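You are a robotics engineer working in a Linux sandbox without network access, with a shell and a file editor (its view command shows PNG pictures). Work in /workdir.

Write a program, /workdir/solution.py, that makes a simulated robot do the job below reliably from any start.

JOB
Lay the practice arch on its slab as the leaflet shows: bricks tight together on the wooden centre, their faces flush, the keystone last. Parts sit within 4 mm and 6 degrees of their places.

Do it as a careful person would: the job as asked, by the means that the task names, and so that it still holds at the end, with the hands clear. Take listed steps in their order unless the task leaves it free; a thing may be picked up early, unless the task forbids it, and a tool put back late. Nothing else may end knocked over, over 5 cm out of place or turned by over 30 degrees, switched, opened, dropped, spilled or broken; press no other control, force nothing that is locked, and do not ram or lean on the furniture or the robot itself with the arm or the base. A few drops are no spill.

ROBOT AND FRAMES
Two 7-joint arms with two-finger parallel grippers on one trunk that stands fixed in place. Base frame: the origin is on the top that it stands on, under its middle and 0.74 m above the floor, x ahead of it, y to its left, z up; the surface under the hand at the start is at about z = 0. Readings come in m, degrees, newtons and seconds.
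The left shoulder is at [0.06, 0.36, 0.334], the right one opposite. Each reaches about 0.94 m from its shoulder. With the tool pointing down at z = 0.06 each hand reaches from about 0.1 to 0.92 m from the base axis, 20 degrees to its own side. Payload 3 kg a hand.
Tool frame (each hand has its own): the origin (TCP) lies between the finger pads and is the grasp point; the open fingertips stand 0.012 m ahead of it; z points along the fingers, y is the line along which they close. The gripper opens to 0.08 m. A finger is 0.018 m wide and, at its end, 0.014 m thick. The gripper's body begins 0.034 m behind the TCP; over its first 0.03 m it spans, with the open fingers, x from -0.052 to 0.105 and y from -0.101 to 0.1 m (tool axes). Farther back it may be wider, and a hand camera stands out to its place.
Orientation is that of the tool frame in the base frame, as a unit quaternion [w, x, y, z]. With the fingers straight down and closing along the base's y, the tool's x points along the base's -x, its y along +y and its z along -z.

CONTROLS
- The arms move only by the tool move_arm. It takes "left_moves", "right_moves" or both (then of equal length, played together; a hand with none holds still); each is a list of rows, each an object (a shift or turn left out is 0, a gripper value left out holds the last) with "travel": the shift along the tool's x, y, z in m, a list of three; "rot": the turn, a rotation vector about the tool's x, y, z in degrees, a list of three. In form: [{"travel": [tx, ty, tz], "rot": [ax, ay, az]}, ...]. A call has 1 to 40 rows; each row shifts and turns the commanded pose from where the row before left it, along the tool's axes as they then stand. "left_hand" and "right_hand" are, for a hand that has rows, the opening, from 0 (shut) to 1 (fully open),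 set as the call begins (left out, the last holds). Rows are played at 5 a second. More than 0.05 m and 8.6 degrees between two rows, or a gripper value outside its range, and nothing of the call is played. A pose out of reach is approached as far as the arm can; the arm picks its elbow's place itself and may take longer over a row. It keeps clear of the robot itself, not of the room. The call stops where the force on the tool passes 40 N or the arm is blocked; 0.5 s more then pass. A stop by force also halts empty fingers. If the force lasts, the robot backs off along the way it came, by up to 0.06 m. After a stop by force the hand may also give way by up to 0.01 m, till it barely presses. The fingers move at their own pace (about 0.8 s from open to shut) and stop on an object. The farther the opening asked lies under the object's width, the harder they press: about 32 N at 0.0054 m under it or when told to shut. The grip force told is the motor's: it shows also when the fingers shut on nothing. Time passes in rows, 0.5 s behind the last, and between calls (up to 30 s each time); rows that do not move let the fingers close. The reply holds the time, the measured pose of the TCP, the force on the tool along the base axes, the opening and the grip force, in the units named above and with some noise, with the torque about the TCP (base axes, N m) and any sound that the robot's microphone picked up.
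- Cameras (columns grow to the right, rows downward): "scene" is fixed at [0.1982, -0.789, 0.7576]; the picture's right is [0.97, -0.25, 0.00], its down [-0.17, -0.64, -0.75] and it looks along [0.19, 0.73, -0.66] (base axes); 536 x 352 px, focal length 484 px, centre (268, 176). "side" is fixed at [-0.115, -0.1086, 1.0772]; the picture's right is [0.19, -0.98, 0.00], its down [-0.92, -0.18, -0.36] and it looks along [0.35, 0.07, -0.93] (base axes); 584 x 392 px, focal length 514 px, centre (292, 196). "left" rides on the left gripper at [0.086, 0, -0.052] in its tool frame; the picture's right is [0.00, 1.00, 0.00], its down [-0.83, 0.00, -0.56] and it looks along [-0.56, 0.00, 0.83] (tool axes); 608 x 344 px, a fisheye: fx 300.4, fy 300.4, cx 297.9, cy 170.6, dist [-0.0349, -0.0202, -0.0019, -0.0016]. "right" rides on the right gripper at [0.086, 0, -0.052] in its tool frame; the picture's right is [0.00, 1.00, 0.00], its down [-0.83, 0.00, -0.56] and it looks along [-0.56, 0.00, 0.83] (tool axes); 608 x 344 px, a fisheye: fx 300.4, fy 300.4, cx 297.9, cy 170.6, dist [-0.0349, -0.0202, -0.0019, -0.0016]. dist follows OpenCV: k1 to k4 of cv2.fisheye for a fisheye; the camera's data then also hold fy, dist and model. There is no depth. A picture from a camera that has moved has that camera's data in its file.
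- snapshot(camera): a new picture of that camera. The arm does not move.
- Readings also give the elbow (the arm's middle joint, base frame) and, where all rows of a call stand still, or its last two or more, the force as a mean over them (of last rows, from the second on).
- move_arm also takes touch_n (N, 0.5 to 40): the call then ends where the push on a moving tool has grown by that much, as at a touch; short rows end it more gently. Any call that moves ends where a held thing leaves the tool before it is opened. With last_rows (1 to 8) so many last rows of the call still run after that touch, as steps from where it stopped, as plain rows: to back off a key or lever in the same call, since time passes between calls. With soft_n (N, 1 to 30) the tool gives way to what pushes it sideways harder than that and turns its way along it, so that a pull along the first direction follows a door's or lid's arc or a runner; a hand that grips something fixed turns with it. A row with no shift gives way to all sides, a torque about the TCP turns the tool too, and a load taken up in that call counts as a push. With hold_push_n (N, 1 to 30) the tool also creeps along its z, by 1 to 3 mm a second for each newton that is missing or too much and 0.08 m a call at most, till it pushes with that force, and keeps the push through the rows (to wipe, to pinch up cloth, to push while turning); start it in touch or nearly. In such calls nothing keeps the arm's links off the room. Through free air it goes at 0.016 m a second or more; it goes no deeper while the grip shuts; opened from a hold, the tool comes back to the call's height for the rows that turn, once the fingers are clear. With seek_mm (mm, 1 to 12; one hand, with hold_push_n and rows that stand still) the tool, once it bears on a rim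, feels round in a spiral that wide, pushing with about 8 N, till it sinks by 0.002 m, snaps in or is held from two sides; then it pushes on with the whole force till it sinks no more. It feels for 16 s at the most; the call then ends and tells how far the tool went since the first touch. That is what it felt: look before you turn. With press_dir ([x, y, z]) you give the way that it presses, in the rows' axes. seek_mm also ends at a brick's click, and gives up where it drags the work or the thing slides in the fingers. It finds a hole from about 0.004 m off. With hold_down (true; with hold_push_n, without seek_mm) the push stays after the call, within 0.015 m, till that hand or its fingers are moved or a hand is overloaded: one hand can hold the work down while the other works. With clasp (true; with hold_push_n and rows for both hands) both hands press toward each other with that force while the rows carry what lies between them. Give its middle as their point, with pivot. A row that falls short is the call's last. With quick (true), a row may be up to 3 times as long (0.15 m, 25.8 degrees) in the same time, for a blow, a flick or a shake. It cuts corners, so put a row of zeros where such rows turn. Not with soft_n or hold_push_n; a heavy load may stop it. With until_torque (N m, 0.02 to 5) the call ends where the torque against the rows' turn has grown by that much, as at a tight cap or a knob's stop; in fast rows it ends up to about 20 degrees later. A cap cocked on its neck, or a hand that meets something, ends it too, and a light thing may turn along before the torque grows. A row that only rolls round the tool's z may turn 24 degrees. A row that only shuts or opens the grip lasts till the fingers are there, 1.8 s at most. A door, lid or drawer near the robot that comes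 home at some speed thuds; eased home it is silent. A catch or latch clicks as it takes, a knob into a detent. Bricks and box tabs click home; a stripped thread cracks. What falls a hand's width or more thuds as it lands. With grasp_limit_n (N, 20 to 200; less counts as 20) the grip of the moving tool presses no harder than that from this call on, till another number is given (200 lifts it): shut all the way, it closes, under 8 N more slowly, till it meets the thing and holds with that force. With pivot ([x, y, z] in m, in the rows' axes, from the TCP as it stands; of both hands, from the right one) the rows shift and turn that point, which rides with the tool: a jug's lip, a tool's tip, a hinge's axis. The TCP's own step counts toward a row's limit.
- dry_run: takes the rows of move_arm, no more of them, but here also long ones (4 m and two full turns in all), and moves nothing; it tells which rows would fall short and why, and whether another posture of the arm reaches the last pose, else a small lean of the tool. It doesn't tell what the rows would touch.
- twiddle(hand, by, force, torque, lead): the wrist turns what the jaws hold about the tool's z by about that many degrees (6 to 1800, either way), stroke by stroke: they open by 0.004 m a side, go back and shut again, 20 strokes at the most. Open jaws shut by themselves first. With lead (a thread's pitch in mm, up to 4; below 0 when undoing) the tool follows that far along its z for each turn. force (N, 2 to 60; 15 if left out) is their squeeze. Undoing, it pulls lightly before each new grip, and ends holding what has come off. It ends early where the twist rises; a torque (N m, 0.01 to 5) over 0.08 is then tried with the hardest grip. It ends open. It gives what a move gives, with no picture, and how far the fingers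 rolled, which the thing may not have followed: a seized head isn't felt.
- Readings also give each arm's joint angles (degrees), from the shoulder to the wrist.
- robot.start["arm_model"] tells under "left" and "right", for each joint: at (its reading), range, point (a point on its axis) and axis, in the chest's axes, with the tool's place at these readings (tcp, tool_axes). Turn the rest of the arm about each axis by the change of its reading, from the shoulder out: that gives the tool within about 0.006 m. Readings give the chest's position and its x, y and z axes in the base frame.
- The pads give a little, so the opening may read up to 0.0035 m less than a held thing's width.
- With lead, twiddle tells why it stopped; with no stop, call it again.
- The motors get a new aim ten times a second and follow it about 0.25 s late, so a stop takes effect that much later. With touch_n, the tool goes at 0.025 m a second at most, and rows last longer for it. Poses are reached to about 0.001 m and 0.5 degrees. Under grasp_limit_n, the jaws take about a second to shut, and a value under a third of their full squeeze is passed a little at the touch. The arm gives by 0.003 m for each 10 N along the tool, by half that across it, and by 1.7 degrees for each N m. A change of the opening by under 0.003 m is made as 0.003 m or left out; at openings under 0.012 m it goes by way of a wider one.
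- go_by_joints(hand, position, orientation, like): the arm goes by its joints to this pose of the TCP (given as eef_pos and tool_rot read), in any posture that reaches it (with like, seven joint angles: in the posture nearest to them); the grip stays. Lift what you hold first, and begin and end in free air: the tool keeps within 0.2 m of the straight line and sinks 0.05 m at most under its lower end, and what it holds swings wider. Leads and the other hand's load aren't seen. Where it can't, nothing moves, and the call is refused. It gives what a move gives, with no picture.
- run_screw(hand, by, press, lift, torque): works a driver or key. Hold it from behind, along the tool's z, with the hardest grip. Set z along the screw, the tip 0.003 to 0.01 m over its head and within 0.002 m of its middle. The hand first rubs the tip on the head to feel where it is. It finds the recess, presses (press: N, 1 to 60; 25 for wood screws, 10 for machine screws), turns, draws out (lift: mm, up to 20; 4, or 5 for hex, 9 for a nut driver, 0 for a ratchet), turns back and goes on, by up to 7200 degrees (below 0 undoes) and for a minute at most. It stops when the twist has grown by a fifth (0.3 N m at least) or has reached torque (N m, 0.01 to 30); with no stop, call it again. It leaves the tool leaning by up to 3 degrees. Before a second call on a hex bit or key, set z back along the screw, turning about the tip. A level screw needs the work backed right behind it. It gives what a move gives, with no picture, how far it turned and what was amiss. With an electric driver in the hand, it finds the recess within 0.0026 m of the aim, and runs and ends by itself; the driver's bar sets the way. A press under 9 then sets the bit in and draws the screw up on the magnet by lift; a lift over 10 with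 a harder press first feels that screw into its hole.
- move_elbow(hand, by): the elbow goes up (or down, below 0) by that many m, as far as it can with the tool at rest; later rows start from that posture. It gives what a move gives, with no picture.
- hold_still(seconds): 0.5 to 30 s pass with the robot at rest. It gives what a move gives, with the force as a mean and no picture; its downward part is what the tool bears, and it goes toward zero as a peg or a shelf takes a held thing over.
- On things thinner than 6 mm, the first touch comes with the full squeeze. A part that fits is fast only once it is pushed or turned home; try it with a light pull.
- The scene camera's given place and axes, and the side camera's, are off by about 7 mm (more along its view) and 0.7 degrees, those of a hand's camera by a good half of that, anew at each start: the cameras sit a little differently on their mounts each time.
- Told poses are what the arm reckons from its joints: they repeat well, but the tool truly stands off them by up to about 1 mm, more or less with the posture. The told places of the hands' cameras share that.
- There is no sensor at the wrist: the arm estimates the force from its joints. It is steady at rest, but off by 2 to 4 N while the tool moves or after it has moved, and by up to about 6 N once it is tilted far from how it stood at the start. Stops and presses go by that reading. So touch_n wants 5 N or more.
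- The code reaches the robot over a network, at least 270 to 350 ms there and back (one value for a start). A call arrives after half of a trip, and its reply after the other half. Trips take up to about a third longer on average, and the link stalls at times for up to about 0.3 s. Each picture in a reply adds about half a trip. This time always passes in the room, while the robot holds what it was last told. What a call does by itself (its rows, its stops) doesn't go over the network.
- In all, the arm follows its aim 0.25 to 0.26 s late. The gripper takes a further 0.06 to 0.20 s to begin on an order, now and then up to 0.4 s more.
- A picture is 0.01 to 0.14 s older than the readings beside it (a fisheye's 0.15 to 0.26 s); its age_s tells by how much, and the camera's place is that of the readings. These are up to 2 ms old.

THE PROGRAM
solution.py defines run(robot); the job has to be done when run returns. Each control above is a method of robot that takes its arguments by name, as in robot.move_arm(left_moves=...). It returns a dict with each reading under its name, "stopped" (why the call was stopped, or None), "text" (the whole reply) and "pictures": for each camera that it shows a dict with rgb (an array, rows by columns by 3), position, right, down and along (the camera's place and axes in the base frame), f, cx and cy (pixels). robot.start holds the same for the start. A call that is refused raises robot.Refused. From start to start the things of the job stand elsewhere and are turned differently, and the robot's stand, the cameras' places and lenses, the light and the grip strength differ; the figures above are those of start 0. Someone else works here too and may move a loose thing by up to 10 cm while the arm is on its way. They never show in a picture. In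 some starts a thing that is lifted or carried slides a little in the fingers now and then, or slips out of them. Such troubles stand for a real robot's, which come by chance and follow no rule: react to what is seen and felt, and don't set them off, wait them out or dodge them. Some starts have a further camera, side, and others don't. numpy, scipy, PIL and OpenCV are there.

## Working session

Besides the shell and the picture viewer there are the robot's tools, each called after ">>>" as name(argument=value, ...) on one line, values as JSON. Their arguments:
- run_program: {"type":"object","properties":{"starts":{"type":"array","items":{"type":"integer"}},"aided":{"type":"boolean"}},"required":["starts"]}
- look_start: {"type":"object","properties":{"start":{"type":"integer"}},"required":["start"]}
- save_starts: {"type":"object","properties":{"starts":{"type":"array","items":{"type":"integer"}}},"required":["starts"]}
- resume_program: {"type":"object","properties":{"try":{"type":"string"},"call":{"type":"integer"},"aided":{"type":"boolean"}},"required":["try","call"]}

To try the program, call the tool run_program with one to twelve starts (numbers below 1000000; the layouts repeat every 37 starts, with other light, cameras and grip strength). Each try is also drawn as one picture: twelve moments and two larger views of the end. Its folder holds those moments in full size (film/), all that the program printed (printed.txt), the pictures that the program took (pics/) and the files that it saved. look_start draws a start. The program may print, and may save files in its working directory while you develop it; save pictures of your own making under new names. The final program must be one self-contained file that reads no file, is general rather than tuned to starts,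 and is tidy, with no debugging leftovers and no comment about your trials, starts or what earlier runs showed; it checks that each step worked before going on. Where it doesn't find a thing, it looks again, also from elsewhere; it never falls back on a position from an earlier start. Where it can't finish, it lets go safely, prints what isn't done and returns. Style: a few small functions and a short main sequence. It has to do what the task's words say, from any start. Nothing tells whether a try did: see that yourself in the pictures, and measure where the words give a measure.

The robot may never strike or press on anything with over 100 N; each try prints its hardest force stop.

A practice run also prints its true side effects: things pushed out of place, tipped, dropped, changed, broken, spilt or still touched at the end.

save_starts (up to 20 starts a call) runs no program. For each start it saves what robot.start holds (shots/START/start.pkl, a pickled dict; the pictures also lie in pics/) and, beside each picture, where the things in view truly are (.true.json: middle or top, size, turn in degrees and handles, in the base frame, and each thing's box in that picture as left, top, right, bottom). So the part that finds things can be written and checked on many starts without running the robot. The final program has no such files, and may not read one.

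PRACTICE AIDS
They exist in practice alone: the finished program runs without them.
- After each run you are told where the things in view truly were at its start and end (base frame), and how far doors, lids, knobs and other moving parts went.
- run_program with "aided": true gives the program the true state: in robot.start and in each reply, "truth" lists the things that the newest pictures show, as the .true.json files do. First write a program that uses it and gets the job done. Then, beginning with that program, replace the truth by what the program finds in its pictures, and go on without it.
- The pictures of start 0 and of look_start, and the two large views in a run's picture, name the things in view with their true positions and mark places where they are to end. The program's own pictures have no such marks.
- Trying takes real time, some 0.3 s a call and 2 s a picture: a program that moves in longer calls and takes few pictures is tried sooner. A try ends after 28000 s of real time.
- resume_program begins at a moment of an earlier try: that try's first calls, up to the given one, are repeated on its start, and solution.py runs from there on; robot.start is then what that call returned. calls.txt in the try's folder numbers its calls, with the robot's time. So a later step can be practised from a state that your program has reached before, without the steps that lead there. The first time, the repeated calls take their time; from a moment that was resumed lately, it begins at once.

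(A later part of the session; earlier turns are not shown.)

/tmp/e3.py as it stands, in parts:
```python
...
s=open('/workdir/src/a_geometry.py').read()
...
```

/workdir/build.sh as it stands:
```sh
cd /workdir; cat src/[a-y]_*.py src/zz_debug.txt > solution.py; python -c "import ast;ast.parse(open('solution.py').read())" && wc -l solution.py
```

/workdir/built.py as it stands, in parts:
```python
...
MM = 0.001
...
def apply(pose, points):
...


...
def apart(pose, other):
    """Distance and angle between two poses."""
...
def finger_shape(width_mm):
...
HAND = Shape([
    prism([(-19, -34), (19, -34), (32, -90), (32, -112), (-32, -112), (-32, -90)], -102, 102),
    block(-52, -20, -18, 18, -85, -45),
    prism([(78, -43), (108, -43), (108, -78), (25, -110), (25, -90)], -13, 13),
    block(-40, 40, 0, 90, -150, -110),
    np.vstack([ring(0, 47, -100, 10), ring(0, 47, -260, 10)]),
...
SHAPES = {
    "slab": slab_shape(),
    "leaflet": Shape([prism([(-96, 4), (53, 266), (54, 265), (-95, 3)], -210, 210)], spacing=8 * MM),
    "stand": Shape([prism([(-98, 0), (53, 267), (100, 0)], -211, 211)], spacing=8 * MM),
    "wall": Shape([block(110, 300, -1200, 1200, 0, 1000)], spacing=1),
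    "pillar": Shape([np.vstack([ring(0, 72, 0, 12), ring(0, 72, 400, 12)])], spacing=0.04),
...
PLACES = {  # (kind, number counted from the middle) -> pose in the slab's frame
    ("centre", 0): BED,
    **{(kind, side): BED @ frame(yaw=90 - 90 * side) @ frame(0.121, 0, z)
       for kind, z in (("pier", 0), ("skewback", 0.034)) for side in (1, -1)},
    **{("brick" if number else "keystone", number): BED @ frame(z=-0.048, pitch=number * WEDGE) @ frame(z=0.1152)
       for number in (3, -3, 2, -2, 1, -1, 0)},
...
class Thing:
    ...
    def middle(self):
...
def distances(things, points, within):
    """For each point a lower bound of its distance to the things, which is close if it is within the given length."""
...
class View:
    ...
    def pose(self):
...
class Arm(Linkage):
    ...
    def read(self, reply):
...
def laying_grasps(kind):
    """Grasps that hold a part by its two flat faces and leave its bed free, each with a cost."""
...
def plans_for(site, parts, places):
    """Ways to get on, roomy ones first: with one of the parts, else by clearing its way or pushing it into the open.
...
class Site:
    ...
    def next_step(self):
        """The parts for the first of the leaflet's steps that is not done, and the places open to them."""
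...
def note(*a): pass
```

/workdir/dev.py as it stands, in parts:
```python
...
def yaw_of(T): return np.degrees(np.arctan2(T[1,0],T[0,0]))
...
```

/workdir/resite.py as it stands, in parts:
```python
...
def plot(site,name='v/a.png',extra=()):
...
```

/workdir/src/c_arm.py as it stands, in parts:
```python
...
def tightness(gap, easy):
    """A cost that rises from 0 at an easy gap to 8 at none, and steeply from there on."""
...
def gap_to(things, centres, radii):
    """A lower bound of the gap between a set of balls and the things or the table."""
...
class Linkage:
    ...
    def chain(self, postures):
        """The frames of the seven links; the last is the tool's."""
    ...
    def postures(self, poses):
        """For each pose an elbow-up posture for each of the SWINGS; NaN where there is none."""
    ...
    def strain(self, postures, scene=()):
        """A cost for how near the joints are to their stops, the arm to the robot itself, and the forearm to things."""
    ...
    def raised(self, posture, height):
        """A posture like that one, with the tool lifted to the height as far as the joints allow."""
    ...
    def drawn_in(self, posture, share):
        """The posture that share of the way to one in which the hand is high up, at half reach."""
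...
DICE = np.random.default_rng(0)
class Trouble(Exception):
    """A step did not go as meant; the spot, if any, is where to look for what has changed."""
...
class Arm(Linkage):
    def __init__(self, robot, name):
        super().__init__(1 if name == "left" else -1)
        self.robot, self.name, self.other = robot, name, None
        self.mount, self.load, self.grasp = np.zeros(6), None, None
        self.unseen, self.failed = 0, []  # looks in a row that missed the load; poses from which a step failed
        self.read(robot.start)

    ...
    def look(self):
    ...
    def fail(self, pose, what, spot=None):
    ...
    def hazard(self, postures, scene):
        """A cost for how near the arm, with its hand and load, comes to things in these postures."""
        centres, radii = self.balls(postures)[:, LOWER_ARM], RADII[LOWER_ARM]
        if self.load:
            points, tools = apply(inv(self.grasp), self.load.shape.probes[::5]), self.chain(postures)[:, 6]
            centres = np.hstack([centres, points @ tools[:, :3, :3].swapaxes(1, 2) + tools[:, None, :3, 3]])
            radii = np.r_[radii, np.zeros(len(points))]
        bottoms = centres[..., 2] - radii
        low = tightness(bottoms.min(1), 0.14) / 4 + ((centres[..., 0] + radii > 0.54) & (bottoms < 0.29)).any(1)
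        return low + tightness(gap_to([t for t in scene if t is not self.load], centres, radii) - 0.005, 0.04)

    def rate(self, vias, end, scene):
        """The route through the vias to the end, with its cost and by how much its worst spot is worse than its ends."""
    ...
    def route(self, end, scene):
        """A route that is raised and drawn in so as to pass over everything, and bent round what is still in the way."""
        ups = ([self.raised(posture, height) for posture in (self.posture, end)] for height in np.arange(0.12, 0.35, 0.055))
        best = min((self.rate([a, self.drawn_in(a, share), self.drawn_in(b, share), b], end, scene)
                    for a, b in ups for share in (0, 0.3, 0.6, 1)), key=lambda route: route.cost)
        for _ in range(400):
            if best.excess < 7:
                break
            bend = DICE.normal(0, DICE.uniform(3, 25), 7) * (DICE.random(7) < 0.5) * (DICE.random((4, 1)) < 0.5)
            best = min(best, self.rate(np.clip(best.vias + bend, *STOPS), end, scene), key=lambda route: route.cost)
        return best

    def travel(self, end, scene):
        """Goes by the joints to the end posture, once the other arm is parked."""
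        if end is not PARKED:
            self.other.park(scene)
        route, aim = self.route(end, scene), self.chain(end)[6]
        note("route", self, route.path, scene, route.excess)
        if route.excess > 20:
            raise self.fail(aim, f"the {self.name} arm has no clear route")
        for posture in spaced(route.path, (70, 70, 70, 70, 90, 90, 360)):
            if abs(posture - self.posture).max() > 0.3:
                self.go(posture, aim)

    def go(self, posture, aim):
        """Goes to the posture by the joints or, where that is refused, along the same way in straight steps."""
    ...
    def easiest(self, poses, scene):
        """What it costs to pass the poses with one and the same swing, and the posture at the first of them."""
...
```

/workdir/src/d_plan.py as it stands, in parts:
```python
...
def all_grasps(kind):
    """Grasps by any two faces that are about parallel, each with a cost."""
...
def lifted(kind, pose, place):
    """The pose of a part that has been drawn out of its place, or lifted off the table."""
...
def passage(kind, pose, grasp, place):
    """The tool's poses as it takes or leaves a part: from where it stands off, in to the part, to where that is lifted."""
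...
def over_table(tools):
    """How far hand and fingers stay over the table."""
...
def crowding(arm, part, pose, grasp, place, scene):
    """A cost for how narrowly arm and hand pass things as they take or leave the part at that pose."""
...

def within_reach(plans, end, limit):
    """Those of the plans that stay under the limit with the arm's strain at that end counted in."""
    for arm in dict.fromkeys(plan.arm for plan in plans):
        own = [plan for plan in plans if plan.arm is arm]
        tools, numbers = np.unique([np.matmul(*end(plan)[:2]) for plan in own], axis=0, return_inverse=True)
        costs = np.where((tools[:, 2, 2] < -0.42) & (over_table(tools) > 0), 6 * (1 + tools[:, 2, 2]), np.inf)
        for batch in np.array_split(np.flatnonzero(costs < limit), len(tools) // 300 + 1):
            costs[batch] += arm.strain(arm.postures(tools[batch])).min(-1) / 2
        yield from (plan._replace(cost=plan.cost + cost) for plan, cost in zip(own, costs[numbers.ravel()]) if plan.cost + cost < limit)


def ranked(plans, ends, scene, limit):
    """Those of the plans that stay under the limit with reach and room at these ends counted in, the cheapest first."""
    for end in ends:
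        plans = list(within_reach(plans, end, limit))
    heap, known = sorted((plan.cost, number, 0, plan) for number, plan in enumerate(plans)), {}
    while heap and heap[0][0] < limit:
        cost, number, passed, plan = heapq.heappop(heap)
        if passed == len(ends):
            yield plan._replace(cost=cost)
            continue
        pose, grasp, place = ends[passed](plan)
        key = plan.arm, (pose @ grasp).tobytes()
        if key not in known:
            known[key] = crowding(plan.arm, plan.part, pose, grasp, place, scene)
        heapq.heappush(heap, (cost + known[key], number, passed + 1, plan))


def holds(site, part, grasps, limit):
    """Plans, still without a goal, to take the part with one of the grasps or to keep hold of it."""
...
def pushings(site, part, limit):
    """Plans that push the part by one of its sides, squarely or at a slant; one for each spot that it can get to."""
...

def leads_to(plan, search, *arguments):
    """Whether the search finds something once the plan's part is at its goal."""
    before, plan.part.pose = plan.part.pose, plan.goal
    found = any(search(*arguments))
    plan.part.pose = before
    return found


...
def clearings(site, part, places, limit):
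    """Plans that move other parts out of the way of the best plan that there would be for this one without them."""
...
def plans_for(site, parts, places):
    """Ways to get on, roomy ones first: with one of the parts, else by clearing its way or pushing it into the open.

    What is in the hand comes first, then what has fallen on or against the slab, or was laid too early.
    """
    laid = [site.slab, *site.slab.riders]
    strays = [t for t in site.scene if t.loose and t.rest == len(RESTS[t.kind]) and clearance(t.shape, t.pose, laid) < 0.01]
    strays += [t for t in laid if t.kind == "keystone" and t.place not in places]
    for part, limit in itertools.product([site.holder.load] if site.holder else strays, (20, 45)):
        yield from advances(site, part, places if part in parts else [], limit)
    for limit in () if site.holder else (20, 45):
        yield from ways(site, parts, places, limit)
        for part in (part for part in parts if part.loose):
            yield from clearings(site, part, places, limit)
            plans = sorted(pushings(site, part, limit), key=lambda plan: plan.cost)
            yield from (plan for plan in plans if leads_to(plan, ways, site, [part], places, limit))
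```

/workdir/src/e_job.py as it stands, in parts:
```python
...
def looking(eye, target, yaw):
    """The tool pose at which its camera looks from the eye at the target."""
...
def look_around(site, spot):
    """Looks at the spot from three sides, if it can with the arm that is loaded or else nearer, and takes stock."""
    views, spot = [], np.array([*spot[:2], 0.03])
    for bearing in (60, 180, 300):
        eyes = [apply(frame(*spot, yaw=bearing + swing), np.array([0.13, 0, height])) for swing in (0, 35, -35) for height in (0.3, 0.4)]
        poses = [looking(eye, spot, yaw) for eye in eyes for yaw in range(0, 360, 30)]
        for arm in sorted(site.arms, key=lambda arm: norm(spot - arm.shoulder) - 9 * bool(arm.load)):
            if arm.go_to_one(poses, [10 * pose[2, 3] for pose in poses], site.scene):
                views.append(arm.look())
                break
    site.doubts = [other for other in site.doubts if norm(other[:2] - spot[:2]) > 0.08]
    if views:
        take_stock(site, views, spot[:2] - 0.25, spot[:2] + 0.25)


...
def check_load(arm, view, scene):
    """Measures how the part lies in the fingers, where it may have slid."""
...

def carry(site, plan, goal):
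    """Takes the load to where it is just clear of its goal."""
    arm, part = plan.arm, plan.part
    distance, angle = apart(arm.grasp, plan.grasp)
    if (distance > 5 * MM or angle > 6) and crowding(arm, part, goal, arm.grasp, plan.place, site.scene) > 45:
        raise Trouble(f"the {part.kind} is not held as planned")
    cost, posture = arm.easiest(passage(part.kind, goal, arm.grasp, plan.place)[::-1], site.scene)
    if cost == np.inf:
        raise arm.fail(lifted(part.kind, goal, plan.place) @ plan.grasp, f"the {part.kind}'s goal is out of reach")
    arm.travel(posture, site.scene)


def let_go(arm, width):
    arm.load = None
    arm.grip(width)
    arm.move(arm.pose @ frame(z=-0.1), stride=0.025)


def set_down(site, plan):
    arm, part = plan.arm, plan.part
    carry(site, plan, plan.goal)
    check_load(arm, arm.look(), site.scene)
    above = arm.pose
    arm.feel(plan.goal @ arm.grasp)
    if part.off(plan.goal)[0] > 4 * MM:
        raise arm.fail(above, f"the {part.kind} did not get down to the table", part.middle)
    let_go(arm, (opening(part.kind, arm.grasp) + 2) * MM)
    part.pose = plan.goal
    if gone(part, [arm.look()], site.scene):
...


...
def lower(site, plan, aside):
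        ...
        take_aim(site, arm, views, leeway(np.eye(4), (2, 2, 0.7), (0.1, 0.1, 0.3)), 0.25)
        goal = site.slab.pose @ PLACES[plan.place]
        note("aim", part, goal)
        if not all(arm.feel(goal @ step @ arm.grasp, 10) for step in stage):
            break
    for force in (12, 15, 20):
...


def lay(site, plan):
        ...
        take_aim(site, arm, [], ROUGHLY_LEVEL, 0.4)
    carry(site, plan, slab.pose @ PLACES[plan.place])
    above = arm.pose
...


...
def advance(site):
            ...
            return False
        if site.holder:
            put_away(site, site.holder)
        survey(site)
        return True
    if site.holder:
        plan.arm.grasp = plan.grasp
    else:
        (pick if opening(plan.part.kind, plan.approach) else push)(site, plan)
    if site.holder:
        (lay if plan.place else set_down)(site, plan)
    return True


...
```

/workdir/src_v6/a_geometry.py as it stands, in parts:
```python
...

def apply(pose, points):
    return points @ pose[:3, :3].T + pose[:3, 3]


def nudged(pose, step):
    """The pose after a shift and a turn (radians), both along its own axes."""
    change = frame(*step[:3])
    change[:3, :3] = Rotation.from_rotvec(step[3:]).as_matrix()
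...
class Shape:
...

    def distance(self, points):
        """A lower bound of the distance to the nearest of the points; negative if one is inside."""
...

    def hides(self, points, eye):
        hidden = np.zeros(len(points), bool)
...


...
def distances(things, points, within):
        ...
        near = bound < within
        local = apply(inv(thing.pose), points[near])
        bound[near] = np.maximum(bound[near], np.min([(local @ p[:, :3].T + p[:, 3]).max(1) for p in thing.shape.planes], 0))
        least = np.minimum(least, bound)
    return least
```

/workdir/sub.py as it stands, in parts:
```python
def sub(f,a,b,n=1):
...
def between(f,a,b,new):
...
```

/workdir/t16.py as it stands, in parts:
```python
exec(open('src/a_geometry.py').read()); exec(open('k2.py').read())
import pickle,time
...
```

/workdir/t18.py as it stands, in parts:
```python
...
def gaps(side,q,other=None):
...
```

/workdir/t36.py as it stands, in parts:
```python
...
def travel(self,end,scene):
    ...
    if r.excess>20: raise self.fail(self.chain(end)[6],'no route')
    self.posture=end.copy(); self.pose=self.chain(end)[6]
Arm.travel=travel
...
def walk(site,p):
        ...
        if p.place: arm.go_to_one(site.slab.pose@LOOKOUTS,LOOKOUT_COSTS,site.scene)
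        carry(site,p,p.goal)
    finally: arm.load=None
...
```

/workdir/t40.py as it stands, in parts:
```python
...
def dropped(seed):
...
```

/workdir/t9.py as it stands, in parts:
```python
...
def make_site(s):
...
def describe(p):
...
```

```bash
cd /workdir && export OMP_NUM_THREADS=1; pkill -f t40.py; pkill -f t36.py; python - <<'P'
from sub import *
between('d_plan.py','def leads_to','def leads_to','''def openings(site, part, limit):
    """The pushes that get the part farthest into the open for their cost."""
    others = [t for t in site.scene if t is not part]
    def merit(plan):
        return 150 * min(distances(others, apply(plan.goal, part.shape.middle[None]), 0.12)[0], 0.12) - plan.cost
    return heapq.nlargest(12, pushings(site, part, limit), key=merit)


def takings(site, part, limit):
    return ranked(holds(site, part, all_grasps(part.kind), limit), [taking], site.scene, limit)


''')
between('d_plan.py','    for limit in () if site.holder else (20, 45):',None,'''    if site.holder:
        return
    loose = [part for part in parts if part.loose]
    for limit in (20, 45):
        yield from ways(site, parts, places, limit)
        for part in loose:
            yield from clearings(site, part, places, limit)
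            if not any(takings(site, part, limit - 8)):
                yield from (plan for plan in openings(site, part, limit) if leads_to(plan, takings, site, part, limit - 8))
    for part in loose + strays:
        yield from openings(site, part, 45)
''')
# routes: the way it came is a candidate too
sub('c_arm.py','''        ups = ([self.raised(posture, height) for posture in (self.posture, end)] for height in np.arange(0.12, 0.35, 0.055))
        best = min((self.rate([a, self.drawn_in(a, share), self.drawn_in(b, share), b], end, scene)
                    for a, b in ups for share in (0, 0.3, 0.6, 1)), key=lambda route: route.cost)
''','''        ups = [[self.raised(posture, height) for posture in (self.posture, end)] for height in np.arange(0.12, 0.35, 0.055)]
        ways = [[a, self.drawn_in(a, share), self.drawn_in(b, share), b] for a, b in ups for share in (0, 0.3, 0.6, 1)]
        ways.append([*self.came_by[::-1], *ways[-1][2:]])
        best = min((self.rate(vias, end, scene) for vias in ways), key=lambda route: route.cost)
''')
sub('c_arm.py','(DICE.random((4, 1)) < 0.5)','(DICE.random((len(best.vias), 1)) < 0.5)')
sub('c_arm.py','''                self.go(posture, aim)
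''','''                self.go(posture, aim)
        self.came_by = route.path[-5:-1]
''')
sub('c_arm.py','self.mount, self.load, self.grasp = np.zeros(6), None, None','self.mount, self.load, self.grasp, self.came_by = np.zeros(6), None, None, []')
sub('c_arm.py','''        return low + tightness(gap_to(''','''        behind = tightness(centres[..., 0].min(1) + 0.15, 0.22)
        return low + behind + tightness(gap_to(''')
sub('e_job.py','''        poses = [looking(eye, spot, yaw) for eye in eyes for''','''        poses = [looking(np.maximum(eye, (0.15, -9, 0)), spot, yaw) for eye in eyes for''')
between('e_job.py','def carry(','def let_go','''def goal_of(site, plan):
    return site.slab.pose @ PLACES[plan.place] if plan.place else plan.goal


def check_hold(site, plan):
    """Makes sure that the plan still works if the load has slid in the fingers."""
    arm, (distance, angle) = plan.arm, apart(plan.arm.grasp, plan.grasp)
    if (distance > 5 * MM or angle > 6) and crowding(arm, plan.part, goal_of(site, plan), arm.grasp, plan.place, site.scene) > 45:
        raise Trouble(f"the {plan.part.kind} is not held as planned")


def carry(site, plan):
    """Takes the load to where it is just clear of its goal."""
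    arm, part, goal = plan.arm, plan.part, goal_of(site, plan)
    check_hold(site, plan)
    cost, posture = arm.easiest(passage(part.kind, goal, arm.grasp, plan.place)[::-1], site.scene)
    if cost == np.inf:
        raise arm.fail(lifted(part.kind, goal, plan.place) @ plan.grasp, f"the {part.kind}'s goal is out of reach")
    arm.travel(posture, site.scene)


''')
sub('e_job.py','''    carry(site, plan, plan.goal)
    check_load(arm, arm.look(), site.scene)
''','''    carry(site, plan)
    check_load(arm, arm.look(), site.scene)
    check_hold(site, plan)
''')
sub('e_job.py','''        goal = site.slab.pose @ PLACES[plan.place]
        note("aim", part, goal)
''','''        if stage is not descent:
            check_hold(site, plan)
        goal = goal_of(site, plan)
        note("aim", part, goal)
''')
sub('e_job.py','carry(site, plan, slab.pose @ PLACES[plan.place])','carry(site, plan)')
P
sed -i 's/carry(site,p,p.goal)/carry(site,p)/; s/    self.posture=end.copy(); self.pose=self.chain(end)\[6\]/    self.posture=end.copy(); self.pose=self.chain(end)[6]; self.came_by=r.path[-5:-1]/' t36.py
(python t36.py 13 2 0 1 7 17 20 23 27 $(seq 14 16) 18 19 21 22 24 25 26 $(seq 28 36) 3 4 5 6 8 9 10 11 12 > o1.txt 2>&1 &) ; (python t40.py 45 8 25 34 $(seq 46 110) > o2.txt 2>&1 &); sleep 570; cut -c1-170 o2.txt | sed 's/ \+/ /g';  sed 's/ \+/ /g; s/\. / /g' o1.txt | cut -c1-170
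```

```text
45 OK brick [ 0.37 -0.22] r2 room 2 19s 136 [bL3 x r2>2] [bR13t40 z r2>1] bR8
8 OK skewback [ 0.44 -0.03] r2 room 6 118s 136 [sR26s22 y r2>2] [sR13s8 y r2>1] [sR12 y r1>0] sL0
25 OK pier [ 0.29 -0.08] r0 room 3 330s 145 [PUSH pL7 [ 0. -0.04]] pL26s22
13 212 routes 56 5s pR14 sR13 bR34t56 bR6t40 bL11s8 bR20s15t35
2 61 routes 73 7s pR9s8 [PUSH pL5 [-0.04 0.05]] [pL10s8 y r0>0] [PUSH sR6 [-0.09 -0.11]] sR7s8 [kR14s15 x r0>0]
0 17 routes 58 6s cR4s8 [bL4 x r0>0]
1 14 routes 49 4s 
7 13 routes 54 5s sL10t40
17 21 routes 59 6s cR4s8 sR32s35 bL10s15 bR11s15
20 25 routes 67 7s cL3s8 pR13 [pR7s8 y r0>0] pR20s8 [sR14s8t41 y r0>0] bL6s8 bL12s15 kL9s15
23 39 routes 57 6s [cR11t50 y r0>0] cR13 bR16s15t35 [bL13 x r0>0] bR13
27 43 routes 58 6s cL7s8 sR9t48 bR17t40 bL16s25 [bL4 x r0>0] kR8t40
14 21 routes 49 5s sR7s15 bL5s15 [bL3 x r0>0] bL11s15
15 14 routes 51 5s bL10s15
16 32 routes 65 6s [sR2 y r0>0] [pL15s8t50 y r0>0] sR11s15 bR5s8 bR11s15 kL6s8
18 19 routes 55 5s cL7s8 pR14s15 sR7s8
19 21 routes 49 5s [bR3 x r0>0]
21 18 routes 55 5s pR10s8 [pL13t40 y r0>0]
```

```bash
cd /workdir && export OMP_NUM_THREADS=1; cat > t41.py <<'P'
from t40 import *
import cProfile,pstats
site,part,pl=dropped(8); pr=cProfile.Profile(); t0=time.time()
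p=pr.runcall(lambda: next(plans_for(site,[part],site.next_step()[1]),None)); print(describe(p),time.time()-t0)
pstats.Stats(pr).sort_stats('cumtime').print_stats(22)
print(len(HAND.probes),len(finger_shape(54).probes),{k:len(s.probes) for k,s in SHAPES.items()})
P
timeout 560 python t41.py | cut -c1-130 | grep -v '^$'
```

```text
[sR26s22 y r2>2] 201.44889426231384
         71584583 function calls (71555437 primitive calls) in 201.448 seconds
   Ordered by: cumulative time
   List reduced from 229 to 22 due to restriction <22>
   ncalls  tottime  percall  cumtime  percall filename:lineno(function)
        1    0.000    0.000  201.448  201.448 /workdir/t41.py:4(<lambda>)
   4526/1    0.001    0.000  201.446  201.446 {built-in method builtins.next}
        2    0.000    0.000  201.446  100.723 /workdir/built.py:1092(plans_for)
       49    0.510    0.010  198.349    4.048 /workdir/built.py:953(ranked)
    27073    0.768    0.000  192.271    0.007 /workdir/built.py:926(crowding)
    83890    6.243    0.000  182.299    0.002 /workdir/built.py:231(clearance)
   999001   18.138    0.000  136.002    0.000 /workdir/built.py:103(distance)
        4    0.000    0.000  102.141   25.535 /workdir/built.py:1061(ways)
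       12    0.115    0.010  102.134    8.511 /workdir/built.py:1000(shiftings)
  1190799    1.754    0.000   95.901    0.000 {built-in method builtins.min}
  4033549   31.597    0.000   94.147    0.000 /workdir/built.py:106(<genexpr>)
        4    0.000    0.000   91.850   22.963 /workdir/built.py:1070(<genexpr>)
54173/29552    0.054    0.000   90.393    0.003 {built-in method builtins.any}
  7196355   71.822    0.000   71.822    0.000 {method 'reduce' of 'numpy.ufunc' objects}
        4    0.000    0.000   68.647   17.162 /workdir/built.py:1048(leads_to)
        1    0.000    0.000   65.149   65.149 /workdir/built.py:1110(<genexpr>)
  3063611    1.774    0.000   55.307    0.000 {method 'max' of 'numpy.ndarray' objects}
        1    0.000    0.000   29.602   29.602 /workdir/built.py:1080(clearings)
  3012357   17.893    0.000   17.893    0.000 /workdir/built.py:31(apply)
1226 394 {'slab': 1695, 'leaflet': 373, 'stand': 360, 'wall': 25, 'pillar': 169, 'centre': 447, 'pier': 249, 'skewback': 241, 'bri
```

```bash
cd /workdir && export OMP_NUM_THREADS=1; python - <<'P'
from sub import *
between('a_geometry.py','    def distance(self','    def hides','''    def gaps(self, points):
        """For each point a lower bound of its distance, which is negative inside."""
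        return np.min([(planes[:, :3] @ points.T + planes[:, 3:]).max(0) for planes in self.planes], 0)

    def distance(self, points):
        """A lower bound of the distance to the nearest of the points, up to 3 cm."""
        points = points[np.square(points - self.middle) @ np.ones(3) < (self.radius + 0.03) ** 2]
        return self.gaps(points).min(initial=0.03) if len(points) else 0.03

''')
sub('a_geometry.py','''        local = apply(inv(thing.pose), points[near])
        bound[near] = np.maximum(bound[near], np.min([(local @ p[:, :3].T + p[:, 3]).max(1) for p in thing.shape.planes], 0))
''','''        bound[near] = np.maximum(bound[near], thing.shape.gaps(apply(inv(thing.pose), points[near])))
''')
sub('a_geometry.py','''def apply(pose, points):
    return points @ pose[:3, :3].T + pose[:3, 3]
''','''def apply(pose, points):
    return points @ pose[:3, :3].T + pose[:3, 3]


def apply_each(poses, points):
    return points @ poses[:, :3, :3].swapaxes(1, 2) + poses[:, None, :3, 3]
''')
sub('c_arm.py','''            points, tools = apply(inv(self.grasp), self.load.shape.probes[::5]), self.chain(postures)[:, 6]
            centres = np.hstack([centres, points @ tools[:, :3, :3].swapaxes(1, 2) + tools[:, None, :3, 3]])
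''','''            points = apply(inv(self.grasp), self.load.shape.probes[::5])
            centres = np.hstack([centres, apply_each(self.chain(postures)[:, 6], points)])
''')
between('d_plan.py','def within_reach(','    heap, known =','''def within_reach(plans, end, scene, limit):
    """A rough sieve: those of the plans that keep the hand out of things at that end, and the arm's strain under the limit."""
    for arm, part in dict.fromkeys((plan.arm, plan.part) for plan in plans):
        own, others = [plan for plan in plans if plan.arm is arm and plan.part is part], [t for t in scene if t is not part]
        tools, numbers = np.unique([np.matmul(*end(plan)[:2]) for plan in own], axis=0, return_inverse=True)
        costs = np.where((tools[:, 2, 2] < -0.42) & (over_table(tools) > 0), 6 * (1 + tools[:, 2, 2]), np.inf)
        for batch in np.array_split(np.flatnonzero(costs < limit), len(tools) // 300 + 1):
            free = distances(others, apply_each(tools[batch], HAND.probes[::9]), 2 * MM).min(-1) >= 2 * MM
            costs[batch[~free]] = np.inf
            costs[batch[free]] += arm.strain(arm.postures(tools[batch[free]])).min(-1) / 2
        yield from (plan._replace(cost=plan.cost + cost) for plan, cost in zip(own, costs[numbers.ravel()]) if plan.cost + cost < limit)


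def ranked(plans, ends, scene, limit):
    """Those of the plans that stay under the limit with reach and room at these ends counted in, the cheapest first."""
    for end in ends:
        plans = list(within_reach(plans, end, scene, limit))
''')
P
timeout 560 python t41.py | cut -c1-130 | grep -v '^$' | head -18;  cut -c1-170 o2.txt | sed 's/ \+/ /g' | tail -n +4;  sed 's/ \+/ /g; s/\. / /g' o1.txt | cut -c1-170 | tail -n +16
```

```text
[sR26s22 y r2>2] 11.105287790298462
         4556484 function calls (4553316 primitive calls) in 11.105 seconds
   Ordered by: cumulative time
   List reduced from 230 to 22 due to restriction <22>
   ncalls  tottime  percall  cumtime  percall filename:lineno(function)
        1    0.000    0.000   11.105   11.105 /workdir/t41.py:4(<lambda>)
   2806/1    0.001    0.000   11.105   11.105 {built-in method builtins.next}
        2    0.000    0.000   11.105    5.552 /workdir/built.py:1101(plans_for)
       49    0.049    0.001    8.861    0.181 /workdir/built.py:962(ranked)
        4    0.000    0.000    6.930    1.732 /workdir/built.py:1070(ways)
       12    0.109    0.009    6.925    0.577 /workdir/built.py:1009(shiftings)
        4    0.000    0.000    6.090    1.523 /workdir/built.py:1079(<genexpr>)
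      856    0.173    0.000    5.144    0.006 /workdir/built.py:949(within_reach)
 1153/790    0.005    0.000    4.487    0.006 {built-in method builtins.any}
     4242    0.275    0.000    4.311    0.001 /workdir/built.py:239(clearance)
      907    1.200    0.001    4.212    0.005 /workdir/built.py:250(distances)
        4    0.000    0.000    3.934    0.984 /workdir/built.py:1057(leads_to)
      563    0.011    0.000    3.662    0.007 /workdir/built.py:933(crowding)
22 37 routes 71 10s cR8s15 pL14s8 [pL8t40 y r0>0] [bR4 x r0>0] [sL18s8t41 y r0>0] bR10s8
24 21 routes 50 8s sL11s15
25 32 routes 65 9s cL11s8 pL9s8 pR14s8 bR7t40 [bL2 x r0>0] kL17s25
26 25 routes 58 9s bR7s8 bL13s15
28 21 routes 50 8s pL9s8
29 30 routes 63 8s pL18s15 pL19s15 [bR2 x r0>0] bR15s15
30 29 routes 59 8s cR3s8 bL4s8 bR16s15
31 38 routes 58 8s bL5s15 [bL1 x r0>0]
32 20 routes 45 6s cL5s8 kL8s15
```

```bash
cd /workdir && export OMP_NUM_THREADS=1; pkill -f t40.py; pkill -f t36.py; (python t36.py $(seq 0 36) > o1.txt 2>&1 &) ; (python t40.py 25 34 $(seq 46 200) > o2.txt 2>&1 &); sleep 575; cut -c1-190 o2.txt | sed 's/ \+/ /g' | awk '$2=="BAD" || /!!/ || /PUSH/ || /Error/'; wc -l o2.txt;  sed 's/ \+/ /g; s/\. / /g' o1.txt | cut -c1-170
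```

```text
25 OK pier [ 0.29 -0.08] r0 room 3 42s 134 [PUSH pL7 [ 0. -0.04]] pL26s22
66 o2.txt
0 20 routes 58 5s cR4s8 [bL4 x r0>0]
1 16 routes 49 4s 
2 39 routes 73 6s pR9s8 [PUSH pL5 [-0.04 0.05]] [pL10s8 y r0>0] [PUSH sR6 [-0.09 -0.11]] sR7s8 [kR14s15 x r0>0]
3 22 routes 63 7s cR9s8 bR15s8t49 [bL13s8 y r0>0] bR17s15
4 22 routes 53 5s pR16s8 [bR7t50 x r0>0]
5 35 routes 69 6s cL4s8 pR16s15 [bL1 y r0>0] [kL1 y r0>0] [sR18s15t52 y r0>0]
6 23 routes 58 5s cL4s8 pL14s8 bR10s8 bR13s15 [bL4 x r0>0]
7 15 routes 54 5s sL10t40
8 23 routes 64 5s pL13 [sR15s8t41 y r0>0] [bR2 x r0>0]
9 17 routes 54 5s pL11s8 bR4s8
10 15 routes 52 4s sL8s15 bR17s15
11 19 routes 62 5s cR4s8 pL16
12 18 routes 63 5s pR16s15 sR16s15
13 219 routes 56 6s pR14 sR13 bR34t56 bR6t40 bL11s8 bR20s15t35
14 23 routes 49 5s sR7s15 bL5s15 [bL3 x r0>0] bL11s15
15 19 routes 51 5s bL10s15
```

```bash
cd /workdir && export OMP_NUM_THREADS=1; python - <<'P'
from t36 import *
from resite import plot
site=make_site(13); plot(site)
for pl in list(PLACES)[:5]:
    t=next(t for t in site.scene if t.kind==pl[0] and not t.place); t.pose,t.place=site.slab.pose@PLACES[pl],pl; site.slab.riders.append(t)
print(site.slab.middle,yaw_of(site.slab.pose))
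part=next(t for t in site.scene if t.kind=='brick')
for pl in [('brick',3),('brick',-3)]:
    goal=site.slab.pose@PLACES[pl]; R=[]
    for arm in site.arms:
        for c,g in laying_grasps('brick'):
            cr=crowding(arm,part,goal,g,pl,site.scene)
            if cr<60: R.append((round(c+cr+6*(1+(goal@g)[2,2]),1),arm.name,g[:3,3]*1000,round(np.degrees(np.arcsin(g[0,2]))),arm.easiest(passage('brick',goal,g,pl),site.scene)[1].round()))
    print(pl,goal[:3,3]); [print('  ',*r) for r in sorted(R,key=lambda r:r[0])[:4]]
P
```

```text
[0.22 0.11 0.04] -1.0
('brick', 3) [0.29 0.11 0.07]
   0.9 left [ 0.  0. 40.] 8 [ -48.   18.   82.  138.    0.   65. -144.]
   0.9 right [ 0.  0. 40.] 8 [   5.   33.   50.  109.    0.   67. -125.]
   1.0 left [ 0.  0. 40.] 8 [-48.  18.  82. 138.   0.  65.  36.]
   1.0 right [ 0.  0. 40.] 16 [  8.  25.  48. 115.   0.  60.  56.]
('brick', -3) [0.15 0.11 0.07]
   5.5 right [ 0.  0. 40.] -56 [-12.  51.  88. 135. -42.  56. -75.]
   6.9 right [ 0.  0. 49.] -56 [-12.  51.  89. 135. -42.  56. -74.]
   29.5 right [ 0.  0. 40.] -56 [-11.  35.  85. 137. -25.  48.  93.]
```

View /workdir/v/a.png

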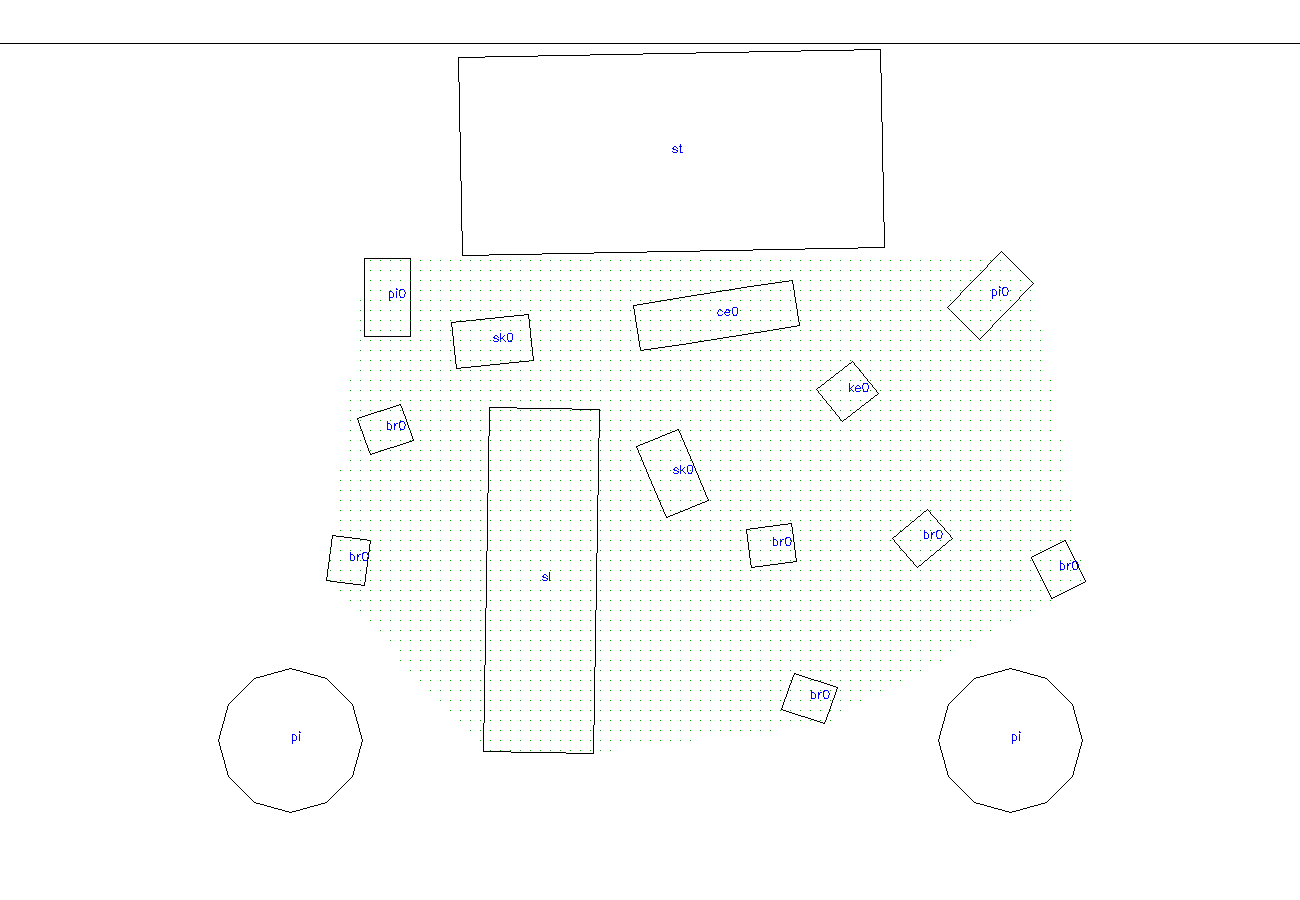

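```bash
cd /workdir && python - <<'P'
s=open('src/zz_debug.txt').read()
s=s.replace('''"pic": r["pictures"][k["camera"]], "truth"''','''"pic": {a: (cv2.imencode(".png", x)[1] if a == "rgb" else x) for a, x in r["pictures"][k["camera"]].items()}, "truth"''')
s=s.replace('''    for v in _VIEWS:
        v["pic"] = {k: (cv2.imencode(".png", x)[1] if k == "rgb" else x) for k, x in v["pic"].items()}
''','')
s=s.replace('''"cpu", round(_time.process_time()))''','''"cpu", round(_time.process_time()), "MB", __import__("resource").getrusage(0).ru_maxrss // 1000)''')
s=s.replace('_T0 > 4200','_T0 > 6000')
open('src/zz_debug.txt','w').write(s)
P
sleep 480; cut -c1-190 o2.txt | sed 's/ \+/ /g' | awk '$2=="BAD" || /!!/ || /PUSH/ || /Error/'; wc -l o2.txt;  sed 's/ \+/ /g; s/\. / /g' o1.txt | cut -c1-170 | tail -n +17
```

```text
25 OK pier [ 0.29 -0.08] r0 room 3 42s 134 [PUSH pL7 [ 0. -0.04]] pL26s22
129 BAD skewback [ 0.14 -0.42] r1 room 4 8s 191 **NONE**
144 BAD brick [ 0.11 -0.27] r0 room 8 19s 199 **NONE**
157 o2.txt
16 32 routes 65 7s [sR2 y r0>0] [pL15s8t50 y r0>0] sR11s15 bR5s8 bR11s15 kL6s8
17 24 routes 59 6s cR4s8 sR32s35 bL10s15 bR11s15
18 20 routes 55 5s cL7s8 pR14s15 sR7s8
19 25 routes 49 5s [bR3 x r0>0]
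20 24 routes 67 7s cL3s8 pR13 [pR7s8 y r0>0] pR20s8 [sR14s8t41 y r0>0] bL6s8 bL12s15 kL9s15
21 19 routes 55 5s pR10s8 [pL13t40 y r0>0]
22 29 routes 71 7s cR8s15 pL14s8 [pL8t40 y r0>0] [bR4 x r0>0] [sL18s8t41 y r0>0] bR10s8
23 29 routes 57 6s [cR11t50 y r0>0] cR13 bR16s15t35 [bL13 x r0>0] bR13
24 17 routes 50 5s sL11s15
25 23 routes 65 6s cL11s8 pL9s8 pR14s8 bR7t40 [bL2 x r0>0] kL17s25
26 18 routes 58 5s bR7s8 bL13s15
27 21 routes 58 5s cL7s8 sR9t48 bR17t40 bL16s25 [bL4 x r0>0] kR8t40
28 15 routes 50 4s pL9s8
29 21 routes 63 5s pL18s15 pL19s15 [bR2 x r0>0] bR15s15
30 18 routes 59 5s cR3s8 bL4s8 bR16s15
31 21 routes 58 5s bL5s15 [bL1 x r0>0]
32 15 routes 45 4s cL5s8 kL8s15
33 30 routes 63 5s cL6s8 bL8s8 [bR3 x r0>0] [bL1 x r0>0]
34 16 routes 52 5s cL7s8 pL16s15
35 21 routes 54 5s cR6s8 pL9s8 pR17s15 bL11s8 [bR2 x r0>0] bR14s15 kL6s8
36 17 routes 51 5s bR6s8 bR13s15 bL14s15
```

```bash
cd /workdir && pkill -f t40.py; sh build.sh; (for i in $(seq 1 400); do echo $(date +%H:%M) $(free -m | awk 'NR==2{print $3}') $(ps aux | grep -c '[p]ython'); sleep 20; done > mem.log 2>&1 &)
```

```text
1669 solution.py
```

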